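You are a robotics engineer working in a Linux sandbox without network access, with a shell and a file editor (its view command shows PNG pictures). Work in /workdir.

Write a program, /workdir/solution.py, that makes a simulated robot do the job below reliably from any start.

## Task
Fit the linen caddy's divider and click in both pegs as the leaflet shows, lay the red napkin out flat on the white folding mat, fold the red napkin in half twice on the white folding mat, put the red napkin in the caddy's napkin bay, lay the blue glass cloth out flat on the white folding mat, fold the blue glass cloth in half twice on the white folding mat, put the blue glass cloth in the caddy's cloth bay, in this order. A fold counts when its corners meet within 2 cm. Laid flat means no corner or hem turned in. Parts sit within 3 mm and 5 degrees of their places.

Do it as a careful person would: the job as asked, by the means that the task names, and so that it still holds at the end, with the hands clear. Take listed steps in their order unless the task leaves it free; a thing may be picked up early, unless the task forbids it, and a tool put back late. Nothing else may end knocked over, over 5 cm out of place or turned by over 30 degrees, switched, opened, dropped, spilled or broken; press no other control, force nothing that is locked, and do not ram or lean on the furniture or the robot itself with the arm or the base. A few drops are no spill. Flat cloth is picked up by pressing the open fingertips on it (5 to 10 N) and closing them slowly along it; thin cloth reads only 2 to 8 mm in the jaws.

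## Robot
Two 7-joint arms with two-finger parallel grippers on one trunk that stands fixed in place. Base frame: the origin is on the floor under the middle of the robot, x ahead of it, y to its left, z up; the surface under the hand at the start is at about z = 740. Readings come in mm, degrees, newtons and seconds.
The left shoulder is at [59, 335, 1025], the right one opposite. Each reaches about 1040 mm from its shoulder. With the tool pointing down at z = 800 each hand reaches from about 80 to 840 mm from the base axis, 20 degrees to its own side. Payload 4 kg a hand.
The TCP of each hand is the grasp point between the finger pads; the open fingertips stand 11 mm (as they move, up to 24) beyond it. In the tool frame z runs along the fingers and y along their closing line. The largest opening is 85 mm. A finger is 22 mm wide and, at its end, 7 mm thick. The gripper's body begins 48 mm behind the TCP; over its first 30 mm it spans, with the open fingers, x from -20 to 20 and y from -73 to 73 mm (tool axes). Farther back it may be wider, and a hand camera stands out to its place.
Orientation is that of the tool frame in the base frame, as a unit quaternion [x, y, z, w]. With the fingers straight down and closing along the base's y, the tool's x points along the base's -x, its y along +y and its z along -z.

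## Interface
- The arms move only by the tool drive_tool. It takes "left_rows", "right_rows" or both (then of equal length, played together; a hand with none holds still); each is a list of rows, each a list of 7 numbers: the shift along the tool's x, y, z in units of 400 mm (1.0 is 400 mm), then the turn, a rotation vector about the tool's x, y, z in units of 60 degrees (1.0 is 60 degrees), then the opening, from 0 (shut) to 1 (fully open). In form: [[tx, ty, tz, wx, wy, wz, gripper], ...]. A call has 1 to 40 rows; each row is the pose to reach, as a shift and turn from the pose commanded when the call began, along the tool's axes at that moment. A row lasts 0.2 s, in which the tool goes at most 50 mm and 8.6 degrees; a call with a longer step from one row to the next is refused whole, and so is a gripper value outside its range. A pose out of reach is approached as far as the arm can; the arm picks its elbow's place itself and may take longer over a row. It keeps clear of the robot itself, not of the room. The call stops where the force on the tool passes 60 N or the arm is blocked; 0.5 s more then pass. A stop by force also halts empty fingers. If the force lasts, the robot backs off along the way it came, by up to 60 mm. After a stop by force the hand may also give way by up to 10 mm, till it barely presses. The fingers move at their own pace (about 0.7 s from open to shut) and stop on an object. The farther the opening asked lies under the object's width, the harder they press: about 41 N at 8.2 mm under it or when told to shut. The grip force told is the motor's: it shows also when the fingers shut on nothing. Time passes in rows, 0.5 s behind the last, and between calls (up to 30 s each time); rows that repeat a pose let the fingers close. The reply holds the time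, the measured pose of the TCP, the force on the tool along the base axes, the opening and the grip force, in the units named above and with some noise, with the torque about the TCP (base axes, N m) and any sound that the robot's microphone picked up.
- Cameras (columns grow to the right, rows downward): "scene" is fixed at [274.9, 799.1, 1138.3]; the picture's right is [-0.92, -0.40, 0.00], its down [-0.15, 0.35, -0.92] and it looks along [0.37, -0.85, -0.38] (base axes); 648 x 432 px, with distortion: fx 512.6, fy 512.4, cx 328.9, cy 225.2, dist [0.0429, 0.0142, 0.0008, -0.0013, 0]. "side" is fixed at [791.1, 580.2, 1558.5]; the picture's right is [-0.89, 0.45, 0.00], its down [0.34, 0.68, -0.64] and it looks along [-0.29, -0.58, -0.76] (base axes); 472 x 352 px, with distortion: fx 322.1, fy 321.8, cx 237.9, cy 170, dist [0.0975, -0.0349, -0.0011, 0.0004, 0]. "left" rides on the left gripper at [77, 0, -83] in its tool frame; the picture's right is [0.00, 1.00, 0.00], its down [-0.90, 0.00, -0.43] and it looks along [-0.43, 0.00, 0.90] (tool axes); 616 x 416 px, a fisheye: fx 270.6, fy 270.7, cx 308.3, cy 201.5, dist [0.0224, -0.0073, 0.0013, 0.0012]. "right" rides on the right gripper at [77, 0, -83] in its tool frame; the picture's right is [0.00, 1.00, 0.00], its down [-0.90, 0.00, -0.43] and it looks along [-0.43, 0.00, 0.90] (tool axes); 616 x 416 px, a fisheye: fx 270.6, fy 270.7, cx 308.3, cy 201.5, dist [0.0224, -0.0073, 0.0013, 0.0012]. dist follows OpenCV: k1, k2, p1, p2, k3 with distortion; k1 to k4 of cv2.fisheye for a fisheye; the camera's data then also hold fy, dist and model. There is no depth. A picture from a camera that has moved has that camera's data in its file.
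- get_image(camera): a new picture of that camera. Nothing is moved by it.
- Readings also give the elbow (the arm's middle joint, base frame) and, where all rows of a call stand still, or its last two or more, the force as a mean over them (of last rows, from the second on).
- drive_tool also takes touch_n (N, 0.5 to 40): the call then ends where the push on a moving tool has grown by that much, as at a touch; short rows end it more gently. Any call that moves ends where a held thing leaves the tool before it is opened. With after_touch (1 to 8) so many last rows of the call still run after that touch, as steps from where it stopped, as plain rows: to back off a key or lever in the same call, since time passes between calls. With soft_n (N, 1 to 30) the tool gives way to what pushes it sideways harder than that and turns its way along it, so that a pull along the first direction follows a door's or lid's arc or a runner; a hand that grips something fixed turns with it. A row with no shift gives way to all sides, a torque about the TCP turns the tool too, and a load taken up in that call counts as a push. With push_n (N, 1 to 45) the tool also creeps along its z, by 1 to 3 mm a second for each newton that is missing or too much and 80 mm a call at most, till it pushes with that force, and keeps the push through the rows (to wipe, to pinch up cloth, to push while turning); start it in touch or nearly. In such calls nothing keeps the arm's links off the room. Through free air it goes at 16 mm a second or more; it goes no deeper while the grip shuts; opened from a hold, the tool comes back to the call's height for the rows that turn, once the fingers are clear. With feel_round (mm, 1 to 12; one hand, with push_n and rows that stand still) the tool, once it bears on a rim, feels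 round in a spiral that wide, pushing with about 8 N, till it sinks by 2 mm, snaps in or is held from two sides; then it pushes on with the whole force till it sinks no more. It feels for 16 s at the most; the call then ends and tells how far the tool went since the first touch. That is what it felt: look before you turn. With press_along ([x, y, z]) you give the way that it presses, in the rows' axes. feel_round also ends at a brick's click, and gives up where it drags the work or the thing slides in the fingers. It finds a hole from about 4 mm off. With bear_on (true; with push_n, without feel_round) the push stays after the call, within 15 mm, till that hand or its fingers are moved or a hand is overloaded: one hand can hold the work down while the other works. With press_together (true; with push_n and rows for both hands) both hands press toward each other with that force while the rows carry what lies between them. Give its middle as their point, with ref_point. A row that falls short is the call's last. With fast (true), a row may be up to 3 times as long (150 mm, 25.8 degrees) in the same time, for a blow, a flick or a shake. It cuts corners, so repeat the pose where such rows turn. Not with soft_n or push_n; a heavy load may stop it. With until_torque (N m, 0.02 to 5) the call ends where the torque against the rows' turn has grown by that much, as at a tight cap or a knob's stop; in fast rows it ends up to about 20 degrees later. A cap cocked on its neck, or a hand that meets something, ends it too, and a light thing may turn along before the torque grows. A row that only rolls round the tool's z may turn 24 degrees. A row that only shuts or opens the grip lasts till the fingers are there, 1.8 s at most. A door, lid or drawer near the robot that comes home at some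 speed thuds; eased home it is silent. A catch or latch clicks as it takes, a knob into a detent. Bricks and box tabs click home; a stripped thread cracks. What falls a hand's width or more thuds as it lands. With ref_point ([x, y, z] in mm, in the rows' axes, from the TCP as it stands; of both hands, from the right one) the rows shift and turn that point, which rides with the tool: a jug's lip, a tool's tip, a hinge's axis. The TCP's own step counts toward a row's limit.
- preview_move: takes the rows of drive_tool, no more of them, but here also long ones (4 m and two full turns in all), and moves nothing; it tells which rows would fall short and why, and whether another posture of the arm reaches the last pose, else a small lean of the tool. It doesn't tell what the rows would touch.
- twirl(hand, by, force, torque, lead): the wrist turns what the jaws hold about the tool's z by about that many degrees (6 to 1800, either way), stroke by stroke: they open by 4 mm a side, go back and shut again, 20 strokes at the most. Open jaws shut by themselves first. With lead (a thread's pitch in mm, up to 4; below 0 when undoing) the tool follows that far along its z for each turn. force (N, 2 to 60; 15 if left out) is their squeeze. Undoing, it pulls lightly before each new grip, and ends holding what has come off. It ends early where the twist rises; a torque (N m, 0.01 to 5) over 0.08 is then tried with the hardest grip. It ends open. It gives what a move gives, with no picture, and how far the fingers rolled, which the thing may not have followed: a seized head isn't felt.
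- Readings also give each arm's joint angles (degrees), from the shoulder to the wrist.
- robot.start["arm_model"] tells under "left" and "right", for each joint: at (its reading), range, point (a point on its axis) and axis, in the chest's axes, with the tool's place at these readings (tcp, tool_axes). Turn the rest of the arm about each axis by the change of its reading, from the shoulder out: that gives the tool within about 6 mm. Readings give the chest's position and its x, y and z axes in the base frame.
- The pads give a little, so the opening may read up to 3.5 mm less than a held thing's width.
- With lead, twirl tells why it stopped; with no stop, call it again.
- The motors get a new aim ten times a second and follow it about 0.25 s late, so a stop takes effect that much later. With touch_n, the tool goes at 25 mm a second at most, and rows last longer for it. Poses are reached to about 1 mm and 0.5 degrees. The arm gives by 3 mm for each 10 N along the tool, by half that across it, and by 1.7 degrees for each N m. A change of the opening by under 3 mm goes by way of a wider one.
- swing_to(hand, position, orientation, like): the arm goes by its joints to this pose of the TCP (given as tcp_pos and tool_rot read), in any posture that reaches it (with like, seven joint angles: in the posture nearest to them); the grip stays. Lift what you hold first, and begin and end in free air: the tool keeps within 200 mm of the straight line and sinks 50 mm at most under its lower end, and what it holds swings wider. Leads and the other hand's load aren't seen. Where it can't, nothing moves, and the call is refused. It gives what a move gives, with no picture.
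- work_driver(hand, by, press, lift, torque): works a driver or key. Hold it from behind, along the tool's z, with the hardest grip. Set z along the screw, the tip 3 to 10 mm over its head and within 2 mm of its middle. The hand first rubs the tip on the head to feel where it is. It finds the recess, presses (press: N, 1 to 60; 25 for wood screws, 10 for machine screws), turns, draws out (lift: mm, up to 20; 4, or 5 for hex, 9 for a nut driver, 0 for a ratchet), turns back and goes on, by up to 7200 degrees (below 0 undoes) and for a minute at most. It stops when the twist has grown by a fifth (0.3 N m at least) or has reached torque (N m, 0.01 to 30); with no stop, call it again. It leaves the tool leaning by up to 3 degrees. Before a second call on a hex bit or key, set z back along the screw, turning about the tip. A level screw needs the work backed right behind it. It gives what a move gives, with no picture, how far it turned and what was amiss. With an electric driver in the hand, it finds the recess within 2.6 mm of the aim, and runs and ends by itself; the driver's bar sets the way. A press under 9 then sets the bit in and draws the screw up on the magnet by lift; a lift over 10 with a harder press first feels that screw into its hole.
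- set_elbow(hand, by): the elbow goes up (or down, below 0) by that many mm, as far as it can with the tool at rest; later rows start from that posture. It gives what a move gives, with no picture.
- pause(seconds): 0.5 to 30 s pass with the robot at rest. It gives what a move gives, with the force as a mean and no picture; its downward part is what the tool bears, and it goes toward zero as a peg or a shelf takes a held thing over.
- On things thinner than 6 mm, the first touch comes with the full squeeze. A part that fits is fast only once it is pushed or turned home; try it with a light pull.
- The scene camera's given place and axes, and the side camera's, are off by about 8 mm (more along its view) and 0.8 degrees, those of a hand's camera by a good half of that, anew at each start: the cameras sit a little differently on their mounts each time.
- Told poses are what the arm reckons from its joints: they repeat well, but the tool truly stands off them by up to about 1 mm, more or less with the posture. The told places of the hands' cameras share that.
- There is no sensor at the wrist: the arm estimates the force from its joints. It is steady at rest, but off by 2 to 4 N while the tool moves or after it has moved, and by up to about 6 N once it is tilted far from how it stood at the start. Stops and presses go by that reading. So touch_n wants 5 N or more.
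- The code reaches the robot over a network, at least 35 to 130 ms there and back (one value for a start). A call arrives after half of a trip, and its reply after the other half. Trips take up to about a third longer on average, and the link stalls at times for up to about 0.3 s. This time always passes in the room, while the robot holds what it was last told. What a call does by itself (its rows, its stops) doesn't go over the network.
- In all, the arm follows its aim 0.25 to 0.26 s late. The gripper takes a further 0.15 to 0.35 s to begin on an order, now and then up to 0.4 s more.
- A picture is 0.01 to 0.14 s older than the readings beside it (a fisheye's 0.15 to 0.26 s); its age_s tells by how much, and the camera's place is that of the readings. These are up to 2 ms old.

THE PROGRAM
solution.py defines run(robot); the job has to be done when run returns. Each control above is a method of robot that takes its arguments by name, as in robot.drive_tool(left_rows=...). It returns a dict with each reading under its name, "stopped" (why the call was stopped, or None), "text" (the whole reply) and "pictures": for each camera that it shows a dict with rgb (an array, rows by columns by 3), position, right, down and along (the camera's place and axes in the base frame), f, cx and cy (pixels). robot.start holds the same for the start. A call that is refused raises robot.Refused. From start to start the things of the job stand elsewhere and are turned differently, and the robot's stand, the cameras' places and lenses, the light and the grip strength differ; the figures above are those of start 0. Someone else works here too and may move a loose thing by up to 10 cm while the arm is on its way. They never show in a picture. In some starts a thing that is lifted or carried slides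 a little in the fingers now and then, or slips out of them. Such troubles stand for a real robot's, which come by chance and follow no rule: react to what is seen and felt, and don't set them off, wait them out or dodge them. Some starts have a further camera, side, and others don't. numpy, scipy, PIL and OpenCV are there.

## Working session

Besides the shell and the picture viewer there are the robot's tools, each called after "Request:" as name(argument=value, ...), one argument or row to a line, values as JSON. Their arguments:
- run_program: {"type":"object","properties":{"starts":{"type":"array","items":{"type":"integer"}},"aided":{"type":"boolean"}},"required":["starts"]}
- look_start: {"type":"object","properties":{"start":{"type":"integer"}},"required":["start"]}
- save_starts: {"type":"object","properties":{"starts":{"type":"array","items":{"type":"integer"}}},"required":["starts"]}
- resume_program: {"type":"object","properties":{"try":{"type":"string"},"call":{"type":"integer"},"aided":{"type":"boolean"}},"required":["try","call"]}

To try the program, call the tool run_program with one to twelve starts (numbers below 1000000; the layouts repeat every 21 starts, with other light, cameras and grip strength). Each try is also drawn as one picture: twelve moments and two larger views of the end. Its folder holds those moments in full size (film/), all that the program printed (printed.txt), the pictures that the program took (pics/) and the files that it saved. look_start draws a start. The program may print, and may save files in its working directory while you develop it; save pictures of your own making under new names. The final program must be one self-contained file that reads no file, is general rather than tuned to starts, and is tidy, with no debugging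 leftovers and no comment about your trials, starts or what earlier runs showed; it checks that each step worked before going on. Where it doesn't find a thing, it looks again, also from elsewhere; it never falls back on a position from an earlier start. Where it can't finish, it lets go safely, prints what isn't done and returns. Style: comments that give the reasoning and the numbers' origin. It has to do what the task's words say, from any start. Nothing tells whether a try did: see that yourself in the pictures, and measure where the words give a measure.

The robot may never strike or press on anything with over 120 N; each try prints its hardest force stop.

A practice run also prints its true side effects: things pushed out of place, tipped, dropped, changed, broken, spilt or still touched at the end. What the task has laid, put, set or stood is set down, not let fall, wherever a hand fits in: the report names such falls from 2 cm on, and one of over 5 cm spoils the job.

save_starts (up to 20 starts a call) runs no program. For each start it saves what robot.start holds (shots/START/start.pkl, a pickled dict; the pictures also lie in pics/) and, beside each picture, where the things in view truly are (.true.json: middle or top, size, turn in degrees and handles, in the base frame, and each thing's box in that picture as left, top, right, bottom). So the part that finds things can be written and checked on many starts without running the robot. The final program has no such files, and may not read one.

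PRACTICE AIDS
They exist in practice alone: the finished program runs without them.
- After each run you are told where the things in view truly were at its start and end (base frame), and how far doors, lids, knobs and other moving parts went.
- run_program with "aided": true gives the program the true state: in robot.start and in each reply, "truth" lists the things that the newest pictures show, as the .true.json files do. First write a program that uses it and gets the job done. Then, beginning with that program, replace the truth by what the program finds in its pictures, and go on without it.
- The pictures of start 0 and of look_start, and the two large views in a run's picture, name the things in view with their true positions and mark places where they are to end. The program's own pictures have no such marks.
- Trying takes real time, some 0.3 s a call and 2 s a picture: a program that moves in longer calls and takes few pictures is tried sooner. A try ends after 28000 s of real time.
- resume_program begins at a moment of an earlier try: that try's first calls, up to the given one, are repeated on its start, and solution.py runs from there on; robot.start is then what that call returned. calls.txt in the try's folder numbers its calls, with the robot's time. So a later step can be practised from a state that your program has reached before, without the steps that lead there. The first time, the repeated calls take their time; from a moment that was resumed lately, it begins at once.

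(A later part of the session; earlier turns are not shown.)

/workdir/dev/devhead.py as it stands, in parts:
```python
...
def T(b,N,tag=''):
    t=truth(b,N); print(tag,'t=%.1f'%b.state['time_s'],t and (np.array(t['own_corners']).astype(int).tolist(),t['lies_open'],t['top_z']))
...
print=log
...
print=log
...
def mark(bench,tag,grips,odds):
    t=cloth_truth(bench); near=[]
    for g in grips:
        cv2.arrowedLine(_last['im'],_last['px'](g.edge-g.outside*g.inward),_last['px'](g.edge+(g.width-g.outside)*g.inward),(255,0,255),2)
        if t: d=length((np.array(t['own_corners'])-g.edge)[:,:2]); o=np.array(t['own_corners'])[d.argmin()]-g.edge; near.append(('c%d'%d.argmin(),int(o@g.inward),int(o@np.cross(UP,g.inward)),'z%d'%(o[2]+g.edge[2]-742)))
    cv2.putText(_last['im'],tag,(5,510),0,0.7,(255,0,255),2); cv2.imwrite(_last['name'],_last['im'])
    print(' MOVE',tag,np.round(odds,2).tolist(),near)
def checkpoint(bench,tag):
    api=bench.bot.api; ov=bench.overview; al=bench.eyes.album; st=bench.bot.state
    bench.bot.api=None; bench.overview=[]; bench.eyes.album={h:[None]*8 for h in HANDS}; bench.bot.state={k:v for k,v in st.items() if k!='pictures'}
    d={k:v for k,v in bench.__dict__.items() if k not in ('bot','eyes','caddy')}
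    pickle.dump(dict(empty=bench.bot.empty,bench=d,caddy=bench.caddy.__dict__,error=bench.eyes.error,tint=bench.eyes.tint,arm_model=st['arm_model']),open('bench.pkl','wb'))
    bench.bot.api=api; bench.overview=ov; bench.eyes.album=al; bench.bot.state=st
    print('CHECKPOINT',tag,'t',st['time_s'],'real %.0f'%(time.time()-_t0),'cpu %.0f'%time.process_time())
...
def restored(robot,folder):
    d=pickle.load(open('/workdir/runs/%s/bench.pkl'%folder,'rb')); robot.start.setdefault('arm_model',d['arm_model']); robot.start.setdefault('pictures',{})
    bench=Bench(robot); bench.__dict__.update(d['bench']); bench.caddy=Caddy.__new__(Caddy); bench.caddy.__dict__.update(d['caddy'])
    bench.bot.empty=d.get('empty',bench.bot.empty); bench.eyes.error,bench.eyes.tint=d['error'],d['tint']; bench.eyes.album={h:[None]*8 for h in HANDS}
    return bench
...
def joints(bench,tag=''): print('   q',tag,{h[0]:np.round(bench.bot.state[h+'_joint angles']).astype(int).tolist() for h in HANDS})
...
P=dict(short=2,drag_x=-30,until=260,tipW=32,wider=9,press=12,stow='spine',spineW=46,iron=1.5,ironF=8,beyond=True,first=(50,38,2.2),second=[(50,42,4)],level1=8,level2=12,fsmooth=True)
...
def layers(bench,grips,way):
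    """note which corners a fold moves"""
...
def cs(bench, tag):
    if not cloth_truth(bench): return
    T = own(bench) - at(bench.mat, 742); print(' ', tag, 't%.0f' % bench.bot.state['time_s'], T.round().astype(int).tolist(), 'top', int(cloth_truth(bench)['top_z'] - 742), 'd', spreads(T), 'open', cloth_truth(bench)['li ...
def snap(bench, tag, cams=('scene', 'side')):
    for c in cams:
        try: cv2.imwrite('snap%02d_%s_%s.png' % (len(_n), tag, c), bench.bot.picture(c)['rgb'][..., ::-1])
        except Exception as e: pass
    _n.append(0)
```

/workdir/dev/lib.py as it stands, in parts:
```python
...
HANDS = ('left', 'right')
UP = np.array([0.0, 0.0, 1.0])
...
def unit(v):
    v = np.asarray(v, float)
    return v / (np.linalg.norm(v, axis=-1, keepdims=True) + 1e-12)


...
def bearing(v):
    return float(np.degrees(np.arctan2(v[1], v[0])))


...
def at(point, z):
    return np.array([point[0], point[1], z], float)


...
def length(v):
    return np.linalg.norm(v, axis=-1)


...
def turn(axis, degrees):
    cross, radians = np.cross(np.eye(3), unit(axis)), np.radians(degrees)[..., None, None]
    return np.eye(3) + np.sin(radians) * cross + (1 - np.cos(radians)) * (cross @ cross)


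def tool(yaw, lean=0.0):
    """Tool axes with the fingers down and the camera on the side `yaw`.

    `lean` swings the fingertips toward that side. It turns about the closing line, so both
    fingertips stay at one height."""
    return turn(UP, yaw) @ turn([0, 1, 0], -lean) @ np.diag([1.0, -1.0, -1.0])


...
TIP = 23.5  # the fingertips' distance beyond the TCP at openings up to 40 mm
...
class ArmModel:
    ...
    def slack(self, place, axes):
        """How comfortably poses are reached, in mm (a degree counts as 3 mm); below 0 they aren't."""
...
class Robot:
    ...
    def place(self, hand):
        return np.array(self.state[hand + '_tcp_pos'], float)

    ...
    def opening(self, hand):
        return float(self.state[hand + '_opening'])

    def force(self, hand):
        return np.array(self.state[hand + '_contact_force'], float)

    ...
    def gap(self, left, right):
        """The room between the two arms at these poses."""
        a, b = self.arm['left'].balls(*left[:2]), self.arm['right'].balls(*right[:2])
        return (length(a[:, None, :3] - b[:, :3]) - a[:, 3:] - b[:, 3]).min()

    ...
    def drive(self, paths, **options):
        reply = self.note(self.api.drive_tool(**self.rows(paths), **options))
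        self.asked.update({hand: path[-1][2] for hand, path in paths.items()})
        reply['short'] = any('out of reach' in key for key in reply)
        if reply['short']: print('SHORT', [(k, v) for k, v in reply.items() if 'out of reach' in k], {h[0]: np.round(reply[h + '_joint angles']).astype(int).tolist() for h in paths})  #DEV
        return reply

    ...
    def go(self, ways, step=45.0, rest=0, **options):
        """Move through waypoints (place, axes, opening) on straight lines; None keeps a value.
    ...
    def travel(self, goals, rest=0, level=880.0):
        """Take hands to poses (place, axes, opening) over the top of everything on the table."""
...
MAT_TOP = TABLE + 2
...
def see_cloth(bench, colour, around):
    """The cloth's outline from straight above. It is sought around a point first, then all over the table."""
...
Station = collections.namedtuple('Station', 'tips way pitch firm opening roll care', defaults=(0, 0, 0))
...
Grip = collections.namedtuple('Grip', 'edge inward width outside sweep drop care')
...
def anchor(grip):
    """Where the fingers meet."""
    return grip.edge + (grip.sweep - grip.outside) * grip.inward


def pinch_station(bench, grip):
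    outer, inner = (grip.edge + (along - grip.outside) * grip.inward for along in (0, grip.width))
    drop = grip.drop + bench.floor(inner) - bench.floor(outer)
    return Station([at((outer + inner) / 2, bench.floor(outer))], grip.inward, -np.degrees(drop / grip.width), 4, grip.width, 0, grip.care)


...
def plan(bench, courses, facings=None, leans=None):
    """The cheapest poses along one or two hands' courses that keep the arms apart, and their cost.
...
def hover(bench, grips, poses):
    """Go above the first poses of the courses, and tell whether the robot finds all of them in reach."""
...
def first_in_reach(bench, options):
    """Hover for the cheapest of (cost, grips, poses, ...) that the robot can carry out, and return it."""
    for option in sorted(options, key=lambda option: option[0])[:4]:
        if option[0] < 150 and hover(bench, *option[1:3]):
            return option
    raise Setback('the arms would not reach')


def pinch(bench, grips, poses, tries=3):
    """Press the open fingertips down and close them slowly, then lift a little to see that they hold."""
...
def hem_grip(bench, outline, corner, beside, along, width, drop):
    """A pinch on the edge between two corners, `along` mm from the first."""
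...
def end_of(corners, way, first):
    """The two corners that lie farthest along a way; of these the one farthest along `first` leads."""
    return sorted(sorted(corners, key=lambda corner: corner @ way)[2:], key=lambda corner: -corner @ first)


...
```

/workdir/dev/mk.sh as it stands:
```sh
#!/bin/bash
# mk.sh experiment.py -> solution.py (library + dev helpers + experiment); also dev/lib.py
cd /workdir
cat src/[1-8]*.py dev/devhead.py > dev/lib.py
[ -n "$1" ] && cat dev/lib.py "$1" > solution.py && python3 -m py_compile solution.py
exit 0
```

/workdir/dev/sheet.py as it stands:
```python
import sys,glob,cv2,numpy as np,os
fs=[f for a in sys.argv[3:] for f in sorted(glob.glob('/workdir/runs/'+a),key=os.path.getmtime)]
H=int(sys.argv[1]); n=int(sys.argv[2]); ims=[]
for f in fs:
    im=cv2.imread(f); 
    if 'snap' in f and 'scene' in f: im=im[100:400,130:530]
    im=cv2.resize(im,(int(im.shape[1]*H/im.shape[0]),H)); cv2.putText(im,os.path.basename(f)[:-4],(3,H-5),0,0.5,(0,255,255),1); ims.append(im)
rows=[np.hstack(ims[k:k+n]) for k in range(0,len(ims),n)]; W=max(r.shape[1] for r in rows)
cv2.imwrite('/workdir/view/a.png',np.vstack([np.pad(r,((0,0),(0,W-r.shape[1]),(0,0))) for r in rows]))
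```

View /workdir/view/a.png

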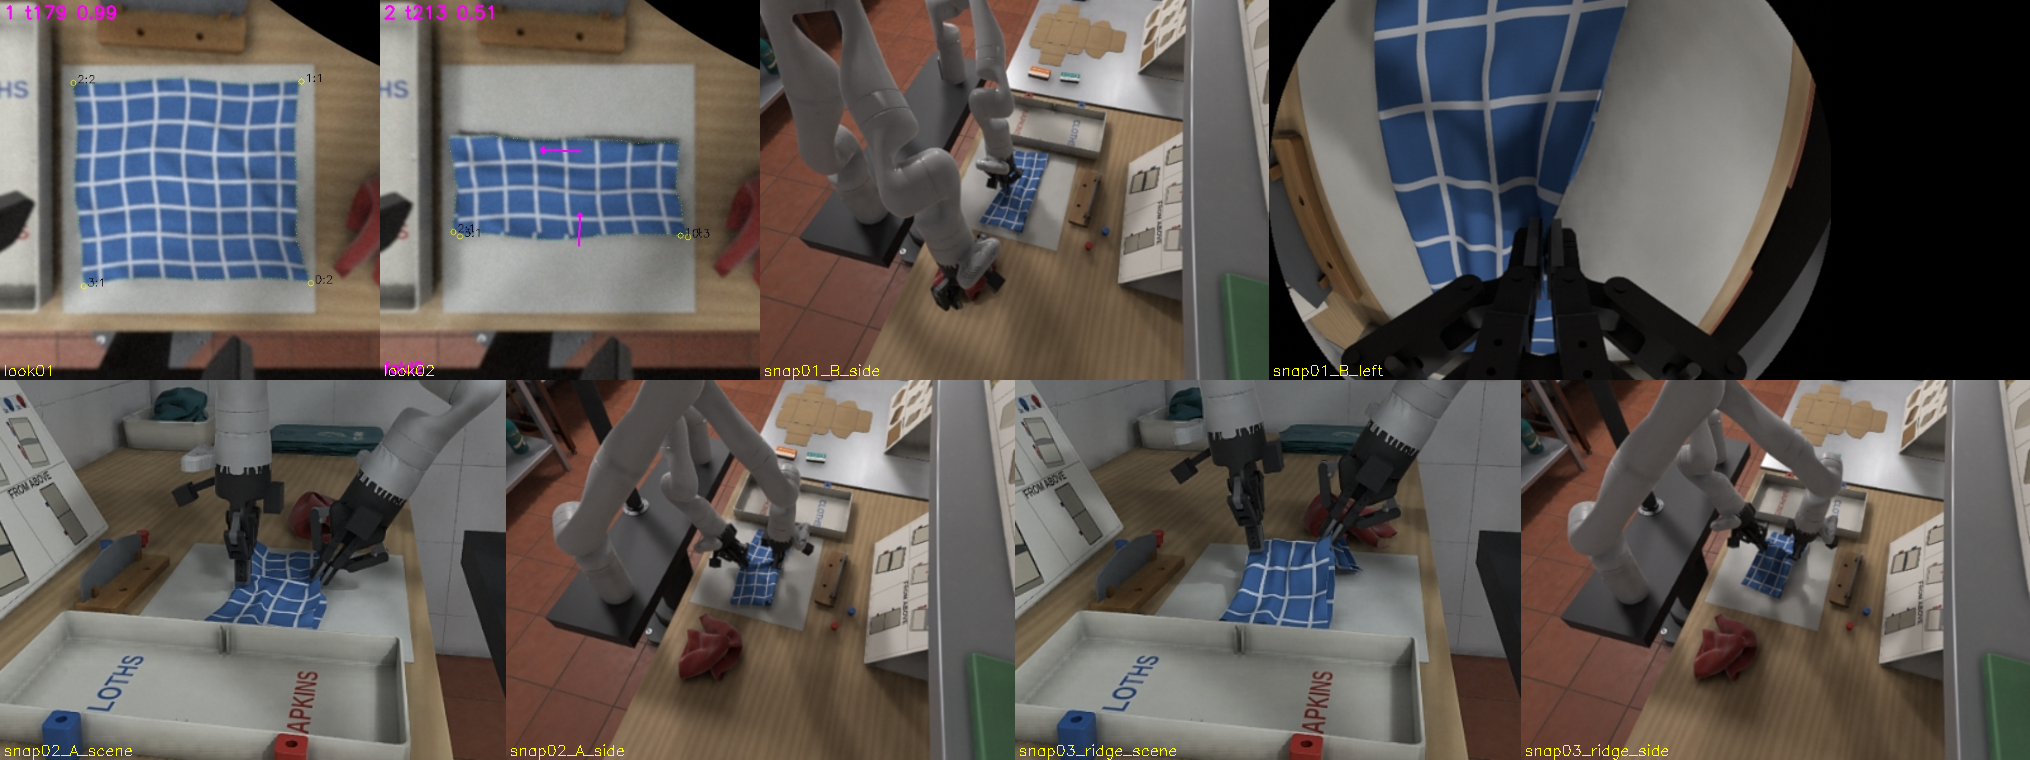

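```bash
cd /workdir; cat > dev/f1.py <<'EOF'
def tuck(point, way, width=54):
    return Grip(at(point, MAT_TOP) - width / 2 * way, way, width, 0, width / 2, 0, 0.05)
def hang_path(start, end, way, hang, extra=40):
    top = end - (hang + extra) * way
    return [(at(p, MAT_TOP + z), s) for p, z, s in ((start, 60, 0), (start + 0.3 * (top - start), hang + 5, 0), (top, hang + 15, 0), (top + 25 * way, hang - 3, .15),
            (top + 70 * way, hang - 30, .33), (end - 45 * way, 45, .66), (end, 7, 1))]
def hang_course(bench, grip, end, way, hang, extra=40, pitch=30, roll=0):
    return [pinch_station(bench, grip)] + [Station([p], way, s * pitch, 0.5 if s == 1 else 0.2, 0, roll) for p, s in hang_path(anchor(grip), end, way, hang, extra)]
def let_go(bench, hands):
    bot = bench.bot
    bot.drive({h: [(bot.place(h) - back * bot.axes(h)[:, 2], bot.axes(h), 20) for back in (0, 0.3, 0, 0.3, 4, 12, 24, 40)] for h in hands})
def fold_once(bench, colour, outline):
    bot = bench.bot; cs(bench, 'flat')
    corners = outline.corners()[0]; x, y = bench.mat_axes.T[:2]
    back, front = (end_of(corners, s * y, x) for s in (-1, 1))
    mids = [(a + b) / 2 for a, b in zip(back, front)]; line = unit(mids[0] - mids[1]); across = np.cross(UP, line)
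    half = (length(front[0] - back[0]) + length(front[1] - back[1])) / 4 + 4; L = length(mids[0] - mids[1]) + 8; c = np.mean(mids, 0); q = L / 2 - 30; hang = half - 22
    options = []
    for sign, far in itertools.product(P['signs1'], HANDS):
        ends = {h: 1 if h == far else -1 for h in HANDS}
        grips = {h: tuck(c + ends[h] * q * line, sign * across) for h in HANDS}
        cost, poses = plan(bench, {h: hang_course(bench, g, bench.mat + (half / 2 - 22) * sign * y + ends[h] * q * x, sign * y, hang) for h, g in grips.items()})
        print('cost', sign, far, cost); options.append((cost, grips, poses, sign * y))
    _, grips, poses, way = first_in_reach(bench, options); layers(bench, grips, way); mark(bench, 'fold', list(grips.values()), [0])
    pinch(bench, grips, poses)
    bot.go({h: poses[h][1:4] for h in HANDS}, step=30, rest=3)
    bot.go({h: poses[h][4:] for h in HANDS}, step=22, rest=1); let_go(bench, HANDS); cs(bench, 'once')
    outline = see_cloth(bench, colour, bench.mat); checkpoint(bench, 'once')
    return outline, way
def fold_twice(bench, colour, outline, closed, sign=1):
    bot = bench.bot; x, y = bench.mat_axes.T[:2]; way = sign * x
    corners = outline.corners()[0]
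    near, far = (end_of(corners, s * closed, way) for s in (-1, 1))
    L = length(near[0] - near[1]); along = unit(near[0] - near[1] + far[0] - far[1]); across = unit(closed - (closed @ along) * along)
    mid = np.mean(near, 0); crease = outline.rim[np.argmin(np.abs((outline.rim - np.mean(far, 0)) @ along) + 0.2 * length(outline.rim - np.mean(far, 0)))]
    width = (crease - mid) @ across; print('strip', L, width)
    B = hem_grip(bench, outline, near[0], near[1], L / 2 + P['off'], 44, 3.6); A = tuck(crease - 14 * across, along)
    a, b = HANDS if closed @ y > 0 else HANDS[::-1]; left_of = np.cross(UP, way) @ closed
    hang = L / 2 + 4 - 22; span = width - 14 - 21 + P['taut']
    pathA = hang_path(anchor(A), bench.mat + (width / 2 - 14) * closed + (L / 4 - 22) * way, way, hang)
    courseA = [pinch_station(bench, A)] + [Station([p], way, 30 * s, 0.5 if s == 1 else 0.2, 0, 10 * left_of) for p, s in pathA]
    courseB = [pinch_station(bench, B)] + [Station([p - span * closed + (15 - 7 * s) * UP - 5 * (1 - s) * way], closed, -P['out'], 0.5, 0, -30 * s * left_of) for p, s in pathA]
    cB, pB = plan(bench, {b: courseB}); cA, pA = plan(bench, {a: courseA}, {a: (left_of,)}); poses = dict(pA, **pB); print('costs', cA, cB, [round(bot.gap(*pair)) for pair in zip(poses['left'], poses['right'])])
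    hover(bench, {b: B}, pB); mark(bench, 'fold2', [A, B], [0]); layers(bench, {b: B}, way)
    pinch(bench, {b: B}, pB); cs(bench, 'B')
    axes = pB[b][1][1]; tips = at(B.edge + 21 * B.inward, MAT_TOP + 10)
    bot.go({b: [(tips - TIP * axes[:, 2], axes, None)]}, step=15)
    p, r, _ = pA[a][0]
    bot.travel({a: (p + 40 * UP, r, 54)})
    pinch(bench, {a: A}, pA); cs(bench, 'A')
    bot.go({h: poses[h][1:2] for h in HANDS}, step=20, rest=1); cs(bench, 'ridge'); SNAP and snap(bench, 'ridge')
    bot.go({h: poses[h][2:4] for h in HANDS}, step=30, rest=3); cs(bench, 'hang'); SNAP and snap(bench, 'hang'); print([bot.opening(h) for h in HANDS], [bot.force(h) for h in HANDS])
    bot.go({h: poses[h][4:] for h in HANDS}, step=22, rest=1); cs(bench, 'down'); SNAP and snap(bench, 'down'); let_go(bench, HANDS); cs(bench, 'free')
    outline = see_cloth(bench, colour, bench.mat); cs(bench, 'twice'); checkpoint(bench, 'twice'); SNAP and snap(bench, 'twice')
    return outline, way
SNAP = True
P.update(signs1=(1, -1), off=11, taut=0, out=30)
EOF
cat dev/f1.py - > dev/e47.py <<'EOF'
def run(robot):
    bench = restored(robot, '050_start1504'); bench.colour = 'blue'
    outline, first = fold_once(bench, 'blue', see_cloth(bench, 'blue', bench.mat))
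    outline, second = fold_twice(bench, 'blue', outline, first)
EOF
dev/mk.sh dev/e47.py
```

```text
(no output)
```

Request:
resume_program(
  try="050_start1504",
  call=72,
  aided=true,
)

```text
start 1504: the program ran to its end; ended at 260 s after 39 calls; force stops 0; side effects: none; picture: runs/056_start1504/film.png
truly, at the start (base frame, mm): caddy divider middle [687.0, -114.0, 779.0], turned -94.0 degrees; red marker peg middle [701.0, -278.0, 754.0], turned -161.0 degrees; blue marker peg middle [741.0, -220.0, 754.0], turned 173.0 degrees; red napkin middle [398.0, -428.0, 759.0], its own corners [[420.0, -440.0, 741.0], [323.0, -348.0, 741.0], [317.0, -392.0, 741.0], [392.0, -476.0, 741.0]], 25% lying open; white folding mat top [448.0, -135.0, 742.0], turned 90.0 degrees; caddy's napkin bay top [389.0, 153.0, 744.0], turned 90.0 degrees; blue glass cloth middle [541.0, -562.0, 762.0], its own corners [[471.0, -561.0, 743.0], [511.0, -624.0, 741.0], [593.0, -614.0, 741.0], [527.0, -540.0, 741.0]], 23% lying open; caddy's cloth bay top [585.0, 153.0, 744.0], turned 90.0 degrees; linen caddy middle [487.0, 166.0, 760.0], turned 0.0 degrees; parts holder middle [670.0, -112.0, 754.0], turned -94.0 degrees
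truly, at the end (base frame, mm): caddy divider middle [687.0, -114.0, 779.0], turned -94.0 degrees; red marker peg middle [701.0, -278.0, 754.0], turned -161.0 degrees; blue marker peg middle [741.0, -220.0, 754.0], turned 173.0 degrees; red napkin middle [398.0, -428.0, 759.0], its own corners [[420.0, -440.0, 741.0], [322.0, -348.0, 741.0], [317.0, -392.0, 741.0], [392.0, -476.0, 741.0]], 26% lying open; white folding mat top [448.0, -135.0, 742.0], turned 90.0 degrees; caddy's napkin bay top [389.0, 153.0, 744.0], turned 90.0 degrees; blue glass cloth middle [428.0, -117.0, 756.0], its own corners [[392.0, -193.0, 743.0], [411.0, -202.0, 750.0], [416.0, -159.0, 743.0], [336.0, -122.0, 743.0]], 26% lying open; caddy's cloth bay top [585.0, 153.0, 744.0], turned 90.0 degrees; brown mailer right inner wall middle [412.0, 552.0, 741.0], turned to 0.0 degrees (shut 90.0, open 0.0); test strip case middle [514.0, 445.0, 748.0], turned 5.0 degrees; brown mailer right wall top middle [412.0, 589.0, 741.0], turned to 0.0 degrees (shut 90.0, open 0.0); descaler carton middle [389.0, 440.0, 749.0], turned -4.0 degrees; brown mailer right outer wall middle [412.0, 627.0, 741.0], turned to -0.0 degrees (shut 90.0, open 0.0); brown mailer right back ear middle [499.0, 641.0, 741.0], turned to 0.0 degrees (shut 90.0, open 0.0); brown mailer right lid wing middle [587.0, 648.0, 741.0], turned to 0.0 degrees (shut 90.0, open 0.0); brown mailer right front ear middle [325.0, 641.0, 741.0], turned to -0.0 degrees (shut 90.0, open 0.0)
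truly, parts that move: brown mailer right inner wall turns from 90 (shut) to 0 (open) degrees: 0 at the start, 0 to 0 on the way, 0 at the end; brown mailer right wall top turns from 90 (shut) to 0 (open) degrees: 0 at the start, 0 to 0 on the way, 0 at the end; brown mailer right outer wall turns from 90 (shut) to 0 (open) degrees: -0 at the start, -0 to -0 on the way, -0 at the end; brown mailer right back ear turns from 90 (shut) to 0 (open) degrees: 0 at the start, 0 to 0 on the way, 0 at the end; brown mailer right lid wing turns from 90 (shut) to 0 (open) degrees: 0 at the start, 0 to 0 on the way, 0 at the end; brown mailer right front ear turns from 90 (shut) to 0 (open) degrees: -0 at the start, -0 to -0 on the way, -0 at the end
```

```bash
cd /workdir; cat runs/056*/log.txt; python3 dev/sheet.py 380 4 '056*/look*.jpg' '056*/snap*.png'
```

```text
LOOK 1 blue area 1.02 box [280.1 318.3] whole True
  TRUTH  t=179 [[-128, -165, 2], [147, -152, 1], [145, 159, 2], [-132, 145, 1]] open 0.99 top 7 d [276, 312, 278, 311, 425, 408]
  flat t179 [[-128, -166, 2], [148, -153, 1], [146, 159, 2], [-132, 145, 1]] top 7 d [276, 312, 278, 311, 425, 408] open 0.99
cost 1 left inf
cost 1 right 16.824763101651058
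cost -1 left inf
cost -1 right 21.10820895401707
   q hover {'l': [59, 46, -5, 87, 16, 45, -77], 'r': [30, 42, 11, 95, -8, 36, -13]}
 MOVE fold [0] [('c0', -130, 36, 'z2'), ('c1', -129, -22, 'z1')]
  pinched [('l', 'W54', 'lean8', 3.1), ('r', 'W54', 'lean7', 1.9)]  l:c3[-30, -124, -10] r:c1[26, 124, -15]
  once t214 [[-143, -78, 2], [136, -73, 3], [141, -75, 1], [-138, -67, 1]] top 21 d [279, 5, 279, 12, 284, 274] open 0.5
LOOK 2 blue area 0.50 box [289.5 154.4] whole True
  TRUTH  t=222 [[-143, -77, 2], [135, -72, 3], [140, -74, 1], [-138, -66, 1]] open 0.5 top 21 d [279, 5, 279, 12, 284, 274]
CHECKPOINT once t 221.8 real 83 cpu 6
strip 281.1550878792506 136.53299220112254
costs 8.291788480332341 1.3597726453524697 [53, 71, 72, 72, 71, 70, 69, 68]
   q hover {'l': [-57, 24, -42, 101, 20, 52, -12], 'r': [9, 33, -8, 116, -1, 30, -15]}
 MOVE fold2 [0] [('c3', -122, -117, 'z1'), ('c3', 13, 125, 'z1')]
  pinched [('r', 'W44', 'lean0', 1.9)]  r:c3[-110, 33, -12]
  B t232 [[-122, -87, 1], [119, -83, 1], [133, -78, 1], [-122, -73, 1]] top 30 d [241, 14, 255, 14, 255, 241] open 0.46
  pinched [('l', 'W54', 'lean-4', 3.1)]  l:c1[-129, 116, -22]
  A t245 [[-133, -73, 6], [128, -71, 3], [136, -71, 1], [-126, -68, 4]] top 30 d [261, 8, 262, 8, 269, 254] open 0.43
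  ridge t246 [[-66, -87, 1], [119, -60, 3], [135, -59, 1], [-120, -54, 6]] top 87 d [186, 16, 255, 63, 202, 239] open 0.39
  hang t249 [[-119, -91, 70], [-83, -62, 36], [-30, -22, 1], [-110, -32, 1]] top 164 d [57, 75, 80, 91, 132, 53] open 0.16
[3.1, 1.9] [array([ 1.6,  0.2, -0.6]), array([ 0.2,  1.4, -2.6])]
  down t252 [[-56, -58, 1], [-37, -67, 9], [-32, -24, 1], [-112, 13, 1]] top 41 d [22, 44, 88, 90, 41, 109] open 0.26
  free t255 [[-56, -58, 1], [-37, -67, 8], [-32, -24, 1], [-112, 13, 1]] top 36 d [22, 43, 88, 90, 41, 109] open 0.26
LOOK 3 blue area 0.27 box [176.8 169.3] whole True
  TRUTH  t=260 [[-56, -57, 1], [-37, -66, 8], [-32, -23, 1], [-112, 13, 1]] open 0.26 top 36 d [22, 43, 88, 90, 41, 109]
  twice t260 [[-56, -58, 1], [-37, -67, 8], [-32, -24, 1], [-112, 13, 1]] top 36 d [22, 43, 88, 90, 41, 109] open 0.26
CHECKPOINT twice t 259.9 real 165 cpu 7
```

View /workdir/view/a.png

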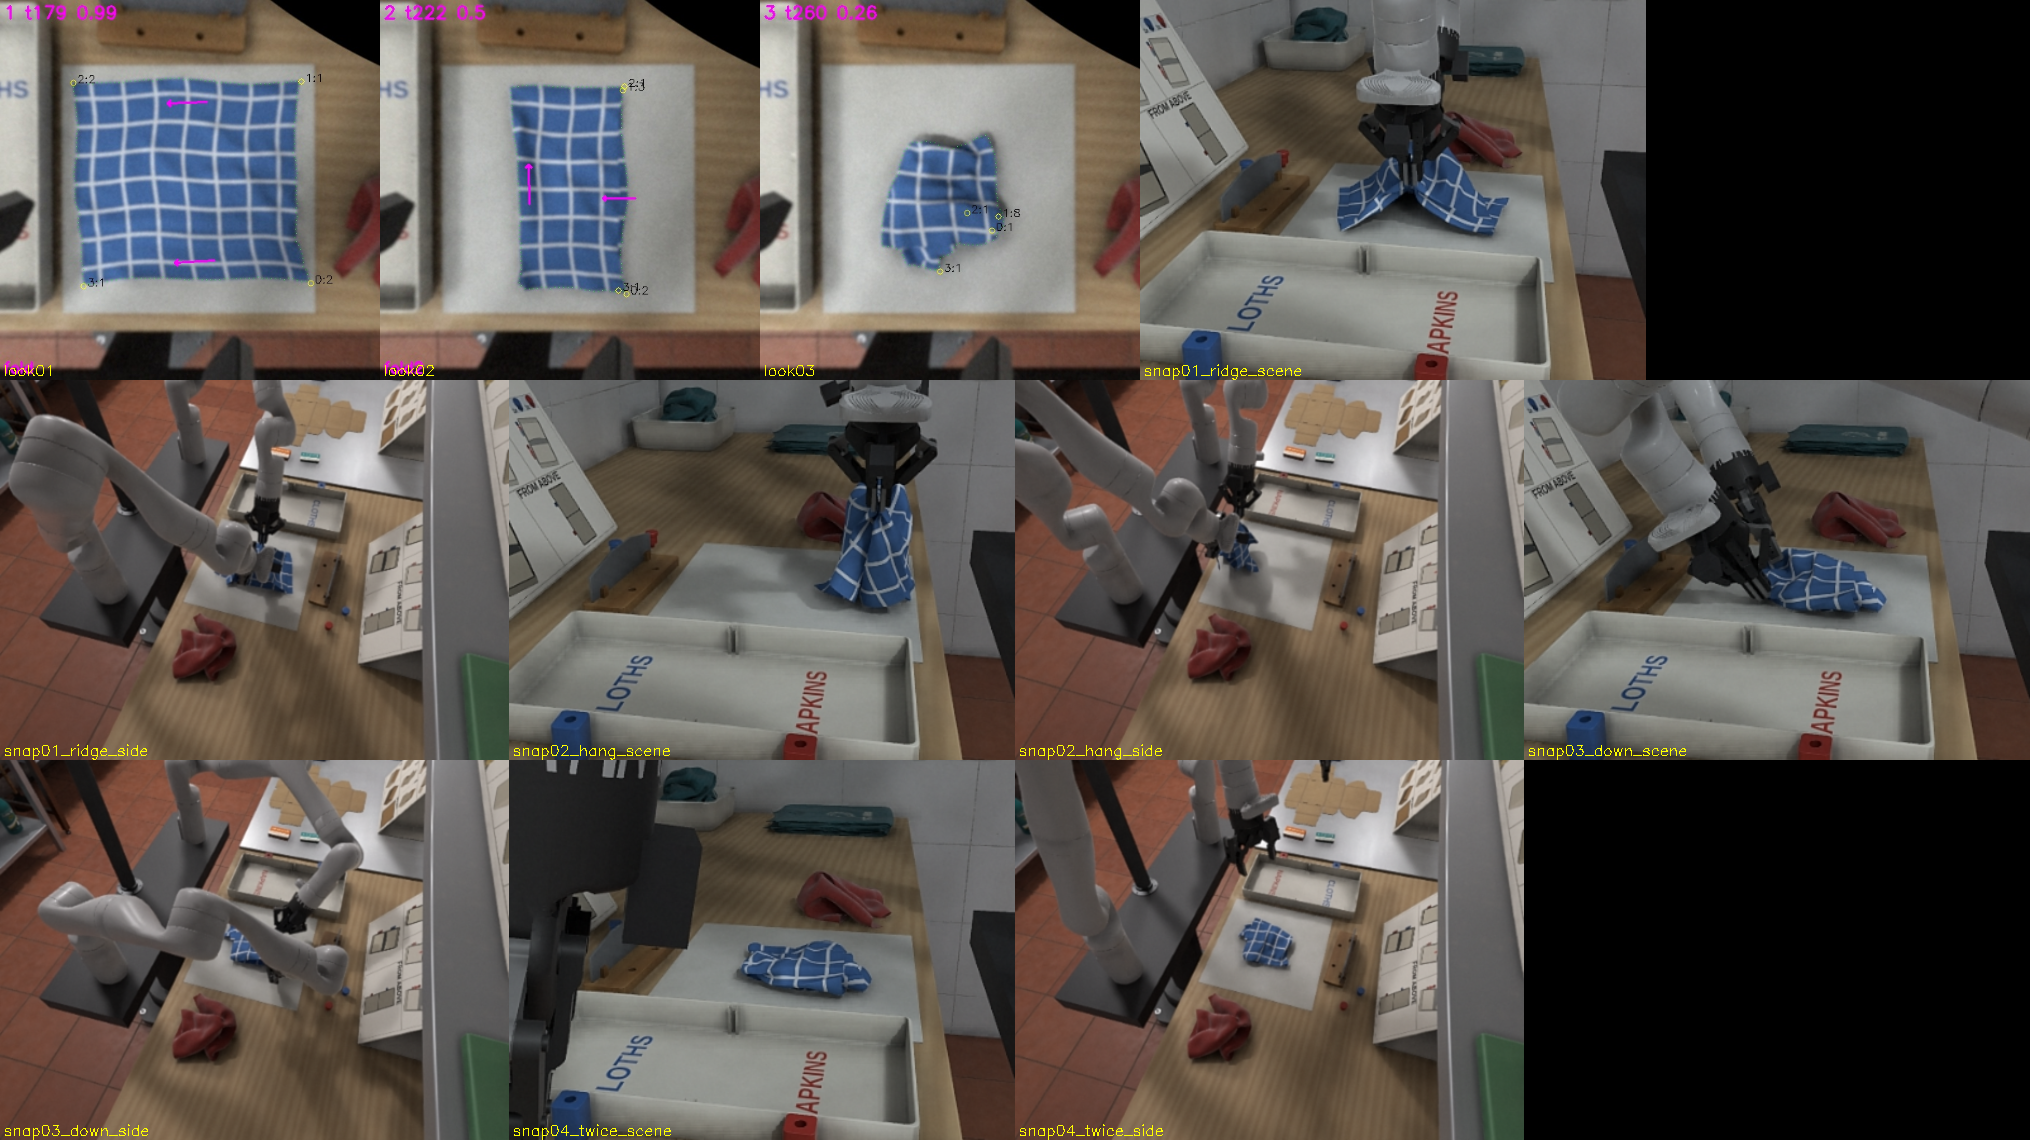

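```bash
cd /workdir; grep -n "" runs/056*/calls.txt | sed -n 70,100p | cut -c1-110
sed -i 's/L \/ 2 + P\[.off.\], 44, 3.6)/L \/ 2 + P["off"], P["W2"], P["drop2"])/; s/span = width - 14 - 21 + P/span = width - 14 - P["lost"] + P/; s/B.edge + 21 \* B.inward/B.edge + P["lost"] * B.inward/' dev/f1.py
echo 'P.update(W2=64, drop2=3.6, lost=48, out=20)' >> dev/f1.py
cat dev/f1.py - > dev/e48.py <<'EOF'
def run(robot):
    bench = restored(robot, '050_start1504'); bench.colour = 'blue'
    outline, second = fold_twice(bench, 'blue', see_cloth(bench, 'blue', bench.mat), bench.mat_axes[:, 1])
EOF
dev/mk.sh dev/e48.py
```

```text
70:70 171.9 s drive_tool
71:71 176.8 s drive_tool
72:72 176.9 s get_image
73:73 179.3 s drive_tool
74:74 179.4 s get_image
75:75 189.8 s drive_tool
76:76 190.8 s drive_tool
77:77 190.9 s preview_move
78:78 192.1 s drive_tool
79:79 203.3 s drive_tool
80:80 204.9 s drive_tool
81:81 207.7 s drive_tool
82:82 210.9 s drive_tool
83:83 213.5 s drive_tool
84:84 217.2 s drive_tool
85:85 221.8 s drive_tool
86:86 221.9 s get_image
87:87 224.8 s drive_tool
88:88 225.8 s drive_tool
89:89 225.9 s preview_move
90:90 227.1 s drive_tool
91:91 230.5 s drive_tool
92:92 232.1 s drive_tool
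93:93 233.5 s drive_tool
94:94 237.7 s drive_tool
95:95 238.9 s drive_tool
96:96 243.1 s drive_tool
97:97 244.7 s drive_tool
98:98 246.3 s drive_tool
99:99 246.4 s get_image
100:100 246.5 s get_image
```

Request:
resume_program(
  try="056_start1504",
  call=86,
  aided=true,
)

```text
start 1504: the program ran to its end; ended at 267 s after 28 calls; force stops 0; side effects: none; picture: runs/057_start1504/film.png
truly, at the start (base frame, mm): caddy divider middle [687.0, -114.0, 779.0], turned -94.0 degrees; red marker peg middle [701.0, -278.0, 754.0], turned -161.0 degrees; blue marker peg middle [741.0, -220.0, 754.0], turned 173.0 degrees; red napkin middle [398.0, -428.0, 759.0], its own corners [[420.0, -440.0, 741.0], [323.0, -348.0, 741.0], [317.0, -392.0, 741.0], [392.0, -476.0, 741.0]], 25% lying open; white folding mat top [448.0, -135.0, 742.0], turned 90.0 degrees; caddy's napkin bay top [389.0, 153.0, 744.0], turned 90.0 degrees; blue glass cloth middle [541.0, -562.0, 762.0], its own corners [[471.0, -561.0, 743.0], [511.0, -624.0, 741.0], [593.0, -614.0, 741.0], [527.0, -540.0, 741.0]], 23% lying open; caddy's cloth bay top [585.0, 153.0, 744.0], turned 90.0 degrees; linen caddy middle [487.0, 166.0, 760.0], turned 0.0 degrees; parts holder middle [670.0, -112.0, 754.0], turned -94.0 degrees
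truly, at the end (base frame, mm): caddy divider middle [687.0, -114.0, 779.0], turned -94.0 degrees; red marker peg middle [701.0, -278.0, 754.0], turned -161.0 degrees; blue marker peg middle [741.0, -220.0, 754.0], turned 173.0 degrees; red napkin middle [398.0, -428.0, 759.0], its own corners [[420.0, -440.0, 741.0], [322.0, -348.0, 741.0], [317.0, -392.0, 741.0], [392.0, -476.0, 741.0]], 26% lying open; white folding mat top [448.0, -135.0, 742.0], turned 90.0 degrees; caddy's napkin bay top [389.0, 153.0, 744.0], turned 90.0 degrees; blue glass cloth middle [456.0, -129.0, 754.0], its own corners [[424.0, -216.0, 743.0], [455.0, -188.0, 743.0], [405.0, -197.0, 745.0], [421.0, -180.0, 744.0]], 24% lying open; caddy's cloth bay top [585.0, 153.0, 744.0], turned 90.0 degrees; brown mailer right inner wall middle [412.0, 552.0, 741.0], turned to 0.0 degrees (shut 90.0, open 0.0); test strip case middle [514.0, 445.0, 748.0], turned 5.0 degrees; brown mailer right wall top middle [412.0, 589.0, 741.0], turned to 0.0 degrees (shut 90.0, open 0.0); descaler carton middle [389.0, 440.0, 749.0], turned -4.0 degrees; brown mailer right outer wall middle [412.0, 627.0, 741.0], turned to -0.0 degrees (shut 90.0, open 0.0); brown mailer right back ear middle [499.0, 641.0, 741.0], turned to 0.0 degrees (shut 90.0, open 0.0); brown mailer right lid wing middle [587.0, 648.0, 741.0], turned to 0.0 degrees (shut 90.0, open 0.0); brown mailer right front ear middle [325.0, 641.0, 741.0], turned to -0.0 degrees (shut 90.0, open 0.0)
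truly, parts that move: brown mailer right inner wall turns from 90 (shut) to 0 (open) degrees: 0 at the start, 0 to 0 on the way, 0 at the end; brown mailer right wall top turns from 90 (shut) to 0 (open) degrees: 0 at the start, 0 to 0 on the way, 0 at the end; brown mailer right outer wall turns from 90 (shut) to 0 (open) degrees: -0 at the start, -0 to -0 on the way, -0 at the end; brown mailer right back ear turns from 90 (shut) to 0 (open) degrees: 0 at the start, 0 to 0 on the way, 0 at the end; brown mailer right lid wing turns from 90 (shut) to 0 (open) degrees: 0 at the start, 0 to 0 on the way, 0 at the end; brown mailer right front ear turns from 90 (shut) to 0 (open) degrees: -0 at the start, -0 to -0 on the way, -0 at the end
```

```bash
cd /workdir; cat runs/057*/log.txt; python3 dev/sheet.py 380 4 '057*/look*.jpg' '057*/snap*scene.png'
```

```text
LOOK 1 blue area 0.50 box [288.9 154.7] whole True
  TRUTH  t=224 [[-143, -77, 2], [135, -72, 3], [140, -74, 1], [-138, -66, 1]] open 0.5 top 21 d [279, 5, 279, 12, 284, 274]
strip 279.95211766358307 136.82806994711177
costs 8.25366396608382 1.814740831197562 [41, 41, 42, 42, 42, 40, 40, 39]
   q hover {'l': [-57, 24, -42, 101, 20, 52, -12], 'r': [11, 33, -9, 115, 3, 31, -21]}
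 MOVE fold2 [0] [('c3', -122, -118, 'z1'), ('c3', 12, 125, 'z1')]
  pinched [('r', 'W64', 'lean0', 3.1)]  r:c3[-102, 48, -12]
  B t235 [[-114, -87, 1], [120, -76, 2], [123, -76, 1], [-114, -70, 1]] top 37 d [234, 3, 237, 17, 237, 234] open 0.42
  pinched [('l', 'W54', 'lean-3', 2.5)]  l:c1[-114, 114, -20]
  A t252 [[-132, -65, 1], [128, -58, 2], [125, -65, 1], [-123, -62, 2]] top 30 d [260, 7, 248, 9, 257, 251] open 0.39
  ridge t253 [[-32, -71, 1], [106, -51, 4], [113, -57, 2], [-36, -57, 1]] top 96 d [139, 9, 149, 14, 145, 142] open 0.29
  hang t256 [[-122, -77, 82], [-80, -56, 52], [-98, -60, 36], [-123, -52, 76]] top 173 d [55, 24, 47, 25, 54, 49] open 0.15
[2.5, 3.1] [array([ 2.3,  1.9, -0.1]), array([ 0.5,  0.5, -0.7])]
  down t259 [[-21, -75, 1], [7, -53, 1], [-43, -62, 2], [-27, -45, 2]] top 49 d [35, 50, 23, 30, 25, 34] open 0.22
  free t262 [[-24, -81, 1], [7, -53, 1], [-43, -62, 3], [-27, -45, 2]] top 38 d [41, 50, 23, 36, 26, 34] open 0.24
LOOK 2 blue area 0.25 box [148.6 166.1] whole True
  TRUTH  t=267 [[-24, -80, 1], [6, -52, 1], [-43, -61, 3], [-27, -44, 2]] open 0.24 top 38 d [41, 50, 23, 36, 26, 34]
  twice t267 [[-24, -81, 1], [7, -53, 1], [-43, -62, 3], [-27, -45, 2]] top 38 d [41, 50, 23, 36, 26, 34] open 0.24
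CHECKPOINT twice t 266.7 real 243 cpu 2
```

View /workdir/view/a.png

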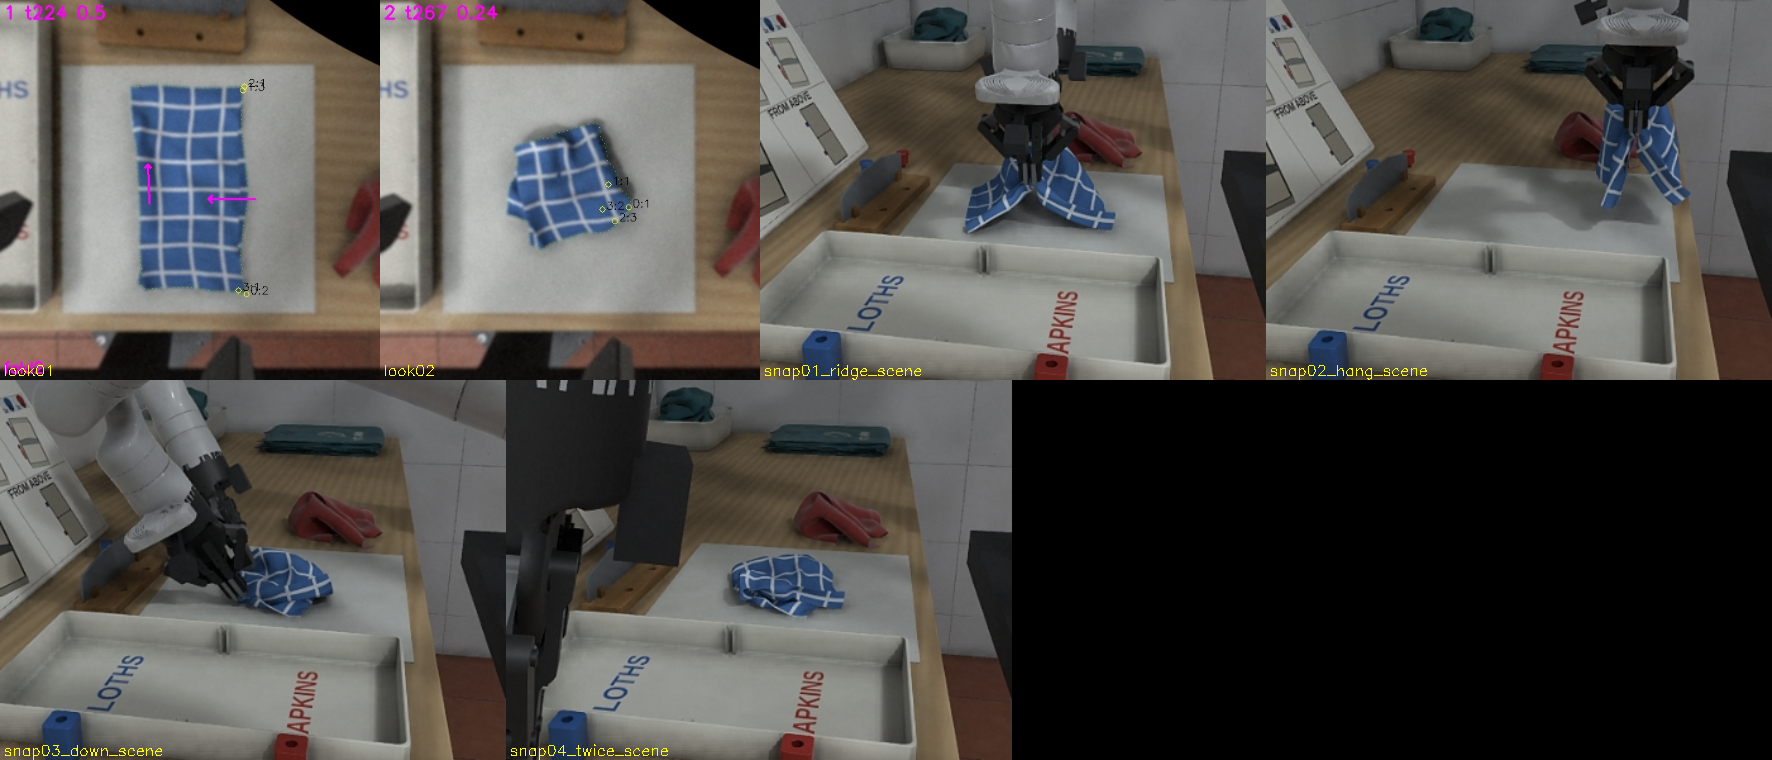

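```bash
cd /workdir; python3 - <<'EOF'
s=open('dev/f1.py').read()
a=s.index('def fold_twice'); b=s.index('SNAP = True')
new='''def fold_twice(bench, colour, outline, closed, sign=1):
    bot = bench.bot; x, y = bench.mat_axes.T[:2]; way = sign * x
    corners = outline.corners()[0]
    near, far = (end_of(corners, s * closed, way) for s in (-1, 1))
    L = length(near[0] - near[1]); along = unit(near[0] - near[1] + far[0] - far[1]); across = unit(closed - (closed @ along) * along)
    mid = np.mean(near, 0); crease = outline.rim[np.argmin(np.abs((outline.rim - np.mean(far, 0)) @ along) + 0.2 * length(outline.rim - np.mean(far, 0)))]
    width = (crease - mid) @ across; print('strip', L, width)
    B = hem_grip(bench, outline, near[0], near[1], L / 2 + P['off'], P['W2'], P['drop2']); A = tuck(crease - 14 * across, along)
    a, b = HANDS if closed @ y > 0 else HANDS[::-1]; left_of = np.cross(UP, way) @ closed
    hang = L / 2 + 4 - 22; span = (anchor(A) - anchor(B)) @ across + P['taut']
    pathA = hang_path(anchor(A), bench.mat + (width / 2 - 14) * closed + (L / 4 - 22) * way, way, hang, P['extra'])
    courseA = [pinch_station(bench, A)] + [Station([p], way, 30 * s, 0.5 if s == 1 else 0.2, 0, 10 * left_of) for p, s in pathA]
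    def flat(tips, out, roll):
        axes = turn(np.cross(UP, closed), -out) @ tool(bearing(way))
        axes = axes @ turn(UP, roll * np.sign(axes[2, 1]))
        return tips - TIP * axes[:, 2], axes, None
    cB, pB = plan(bench, {b: [pinch_station(bench, B)]}, {b: (-left_of,)}); cA, pA = plan(bench, {a: courseA}, {a: (left_of,)})
    low = flat(at(anchor(B) - 3 * B.inward, MAT_TOP + 18), P['out'], 0)
    pB[b] += [flat(p - span * closed + (12 - 2 * s) * UP - 4 * (1 - s) * way, P['out'] + 10 * (1 - s) * (k > 0), (P['roll'] * (1 - s) + P['roll_end'] * s) * (0.6 if k == 0 else 1)) for k, (p, s) in enumerate(pathA)]
    poses = dict(pA, **pB); print('costs', cA, cB, [round(bot.gap(*pair)) for pair in zip(poses['left'], poses['right'])], [round(bot.arm[b].slack(*p[:2])) for p in [low] + pB[b]])
    hover(bench, {b: B}, pB); mark(bench, 'fold2', [A, B], [0]); layers(bench, {b: B}, way)
    pinch(bench, {b: B}, pB); cs(bench, 'B')
    bot.go({b: [low]}, step=15); joints(bench); SNAP and snap(bench, 'low')
    p, r, _ = pA[a][0]
    bot.travel({a: (p + 40 * UP, r, 54)})
    pinch(bench, {a: A}, pA); cs(bench, 'A')
    bot.go({h: poses[h][1:2] for h in HANDS}, step=20, rest=1); cs(bench, 'ridge'); SNAP and snap(bench, 'ridge')
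    bot.go({h: poses[h][2:4] for h in HANDS}, step=30, rest=3); cs(bench, 'hang'); SNAP and snap(bench, 'hang'); print([bot.opening(h) for h in HANDS], [bot.force(h) for h in HANDS])
    bot.go({h: poses[h][4:] for h in HANDS}, step=22, rest=1); cs(bench, 'down'); SNAP and snap(bench, 'down'); print([bot.force(h) for h in HANDS])
    bot.drive({b: [(bot.place(b) - back * bot.axes(b)[:, 2], bot.axes(b), 12) for back in (0, 0.3, 0, 0.3, 4, 14, 28, 44, 65)]}); cs(bench, 'B free')
    let_go(bench, [a]); cs(bench, 'free')
    outline = see_cloth(bench, colour, bench.mat); cs(bench, 'twice'); checkpoint(bench, 'twice'); SNAP and snap(bench, 'twice')
    return outline, way
'''
open('dev/f1.py','w').write(s[:a]+new+s[b:]+'P.update(W2=54, off=12, out=60, roll=60, roll_end=10, extra=45)\n')
EOF
cat dev/f1.py - > dev/e48.py <<'EOF'
def run(robot):
    bench = restored(robot, '050_start1504'); bench.colour = 'blue'
    outline, second = fold_twice(bench, 'blue', see_cloth(bench, 'blue', bench.mat), bench.mat_axes[:, 1])
EOF
dev/mk.sh dev/e48.py
```

```text
(no output)
```

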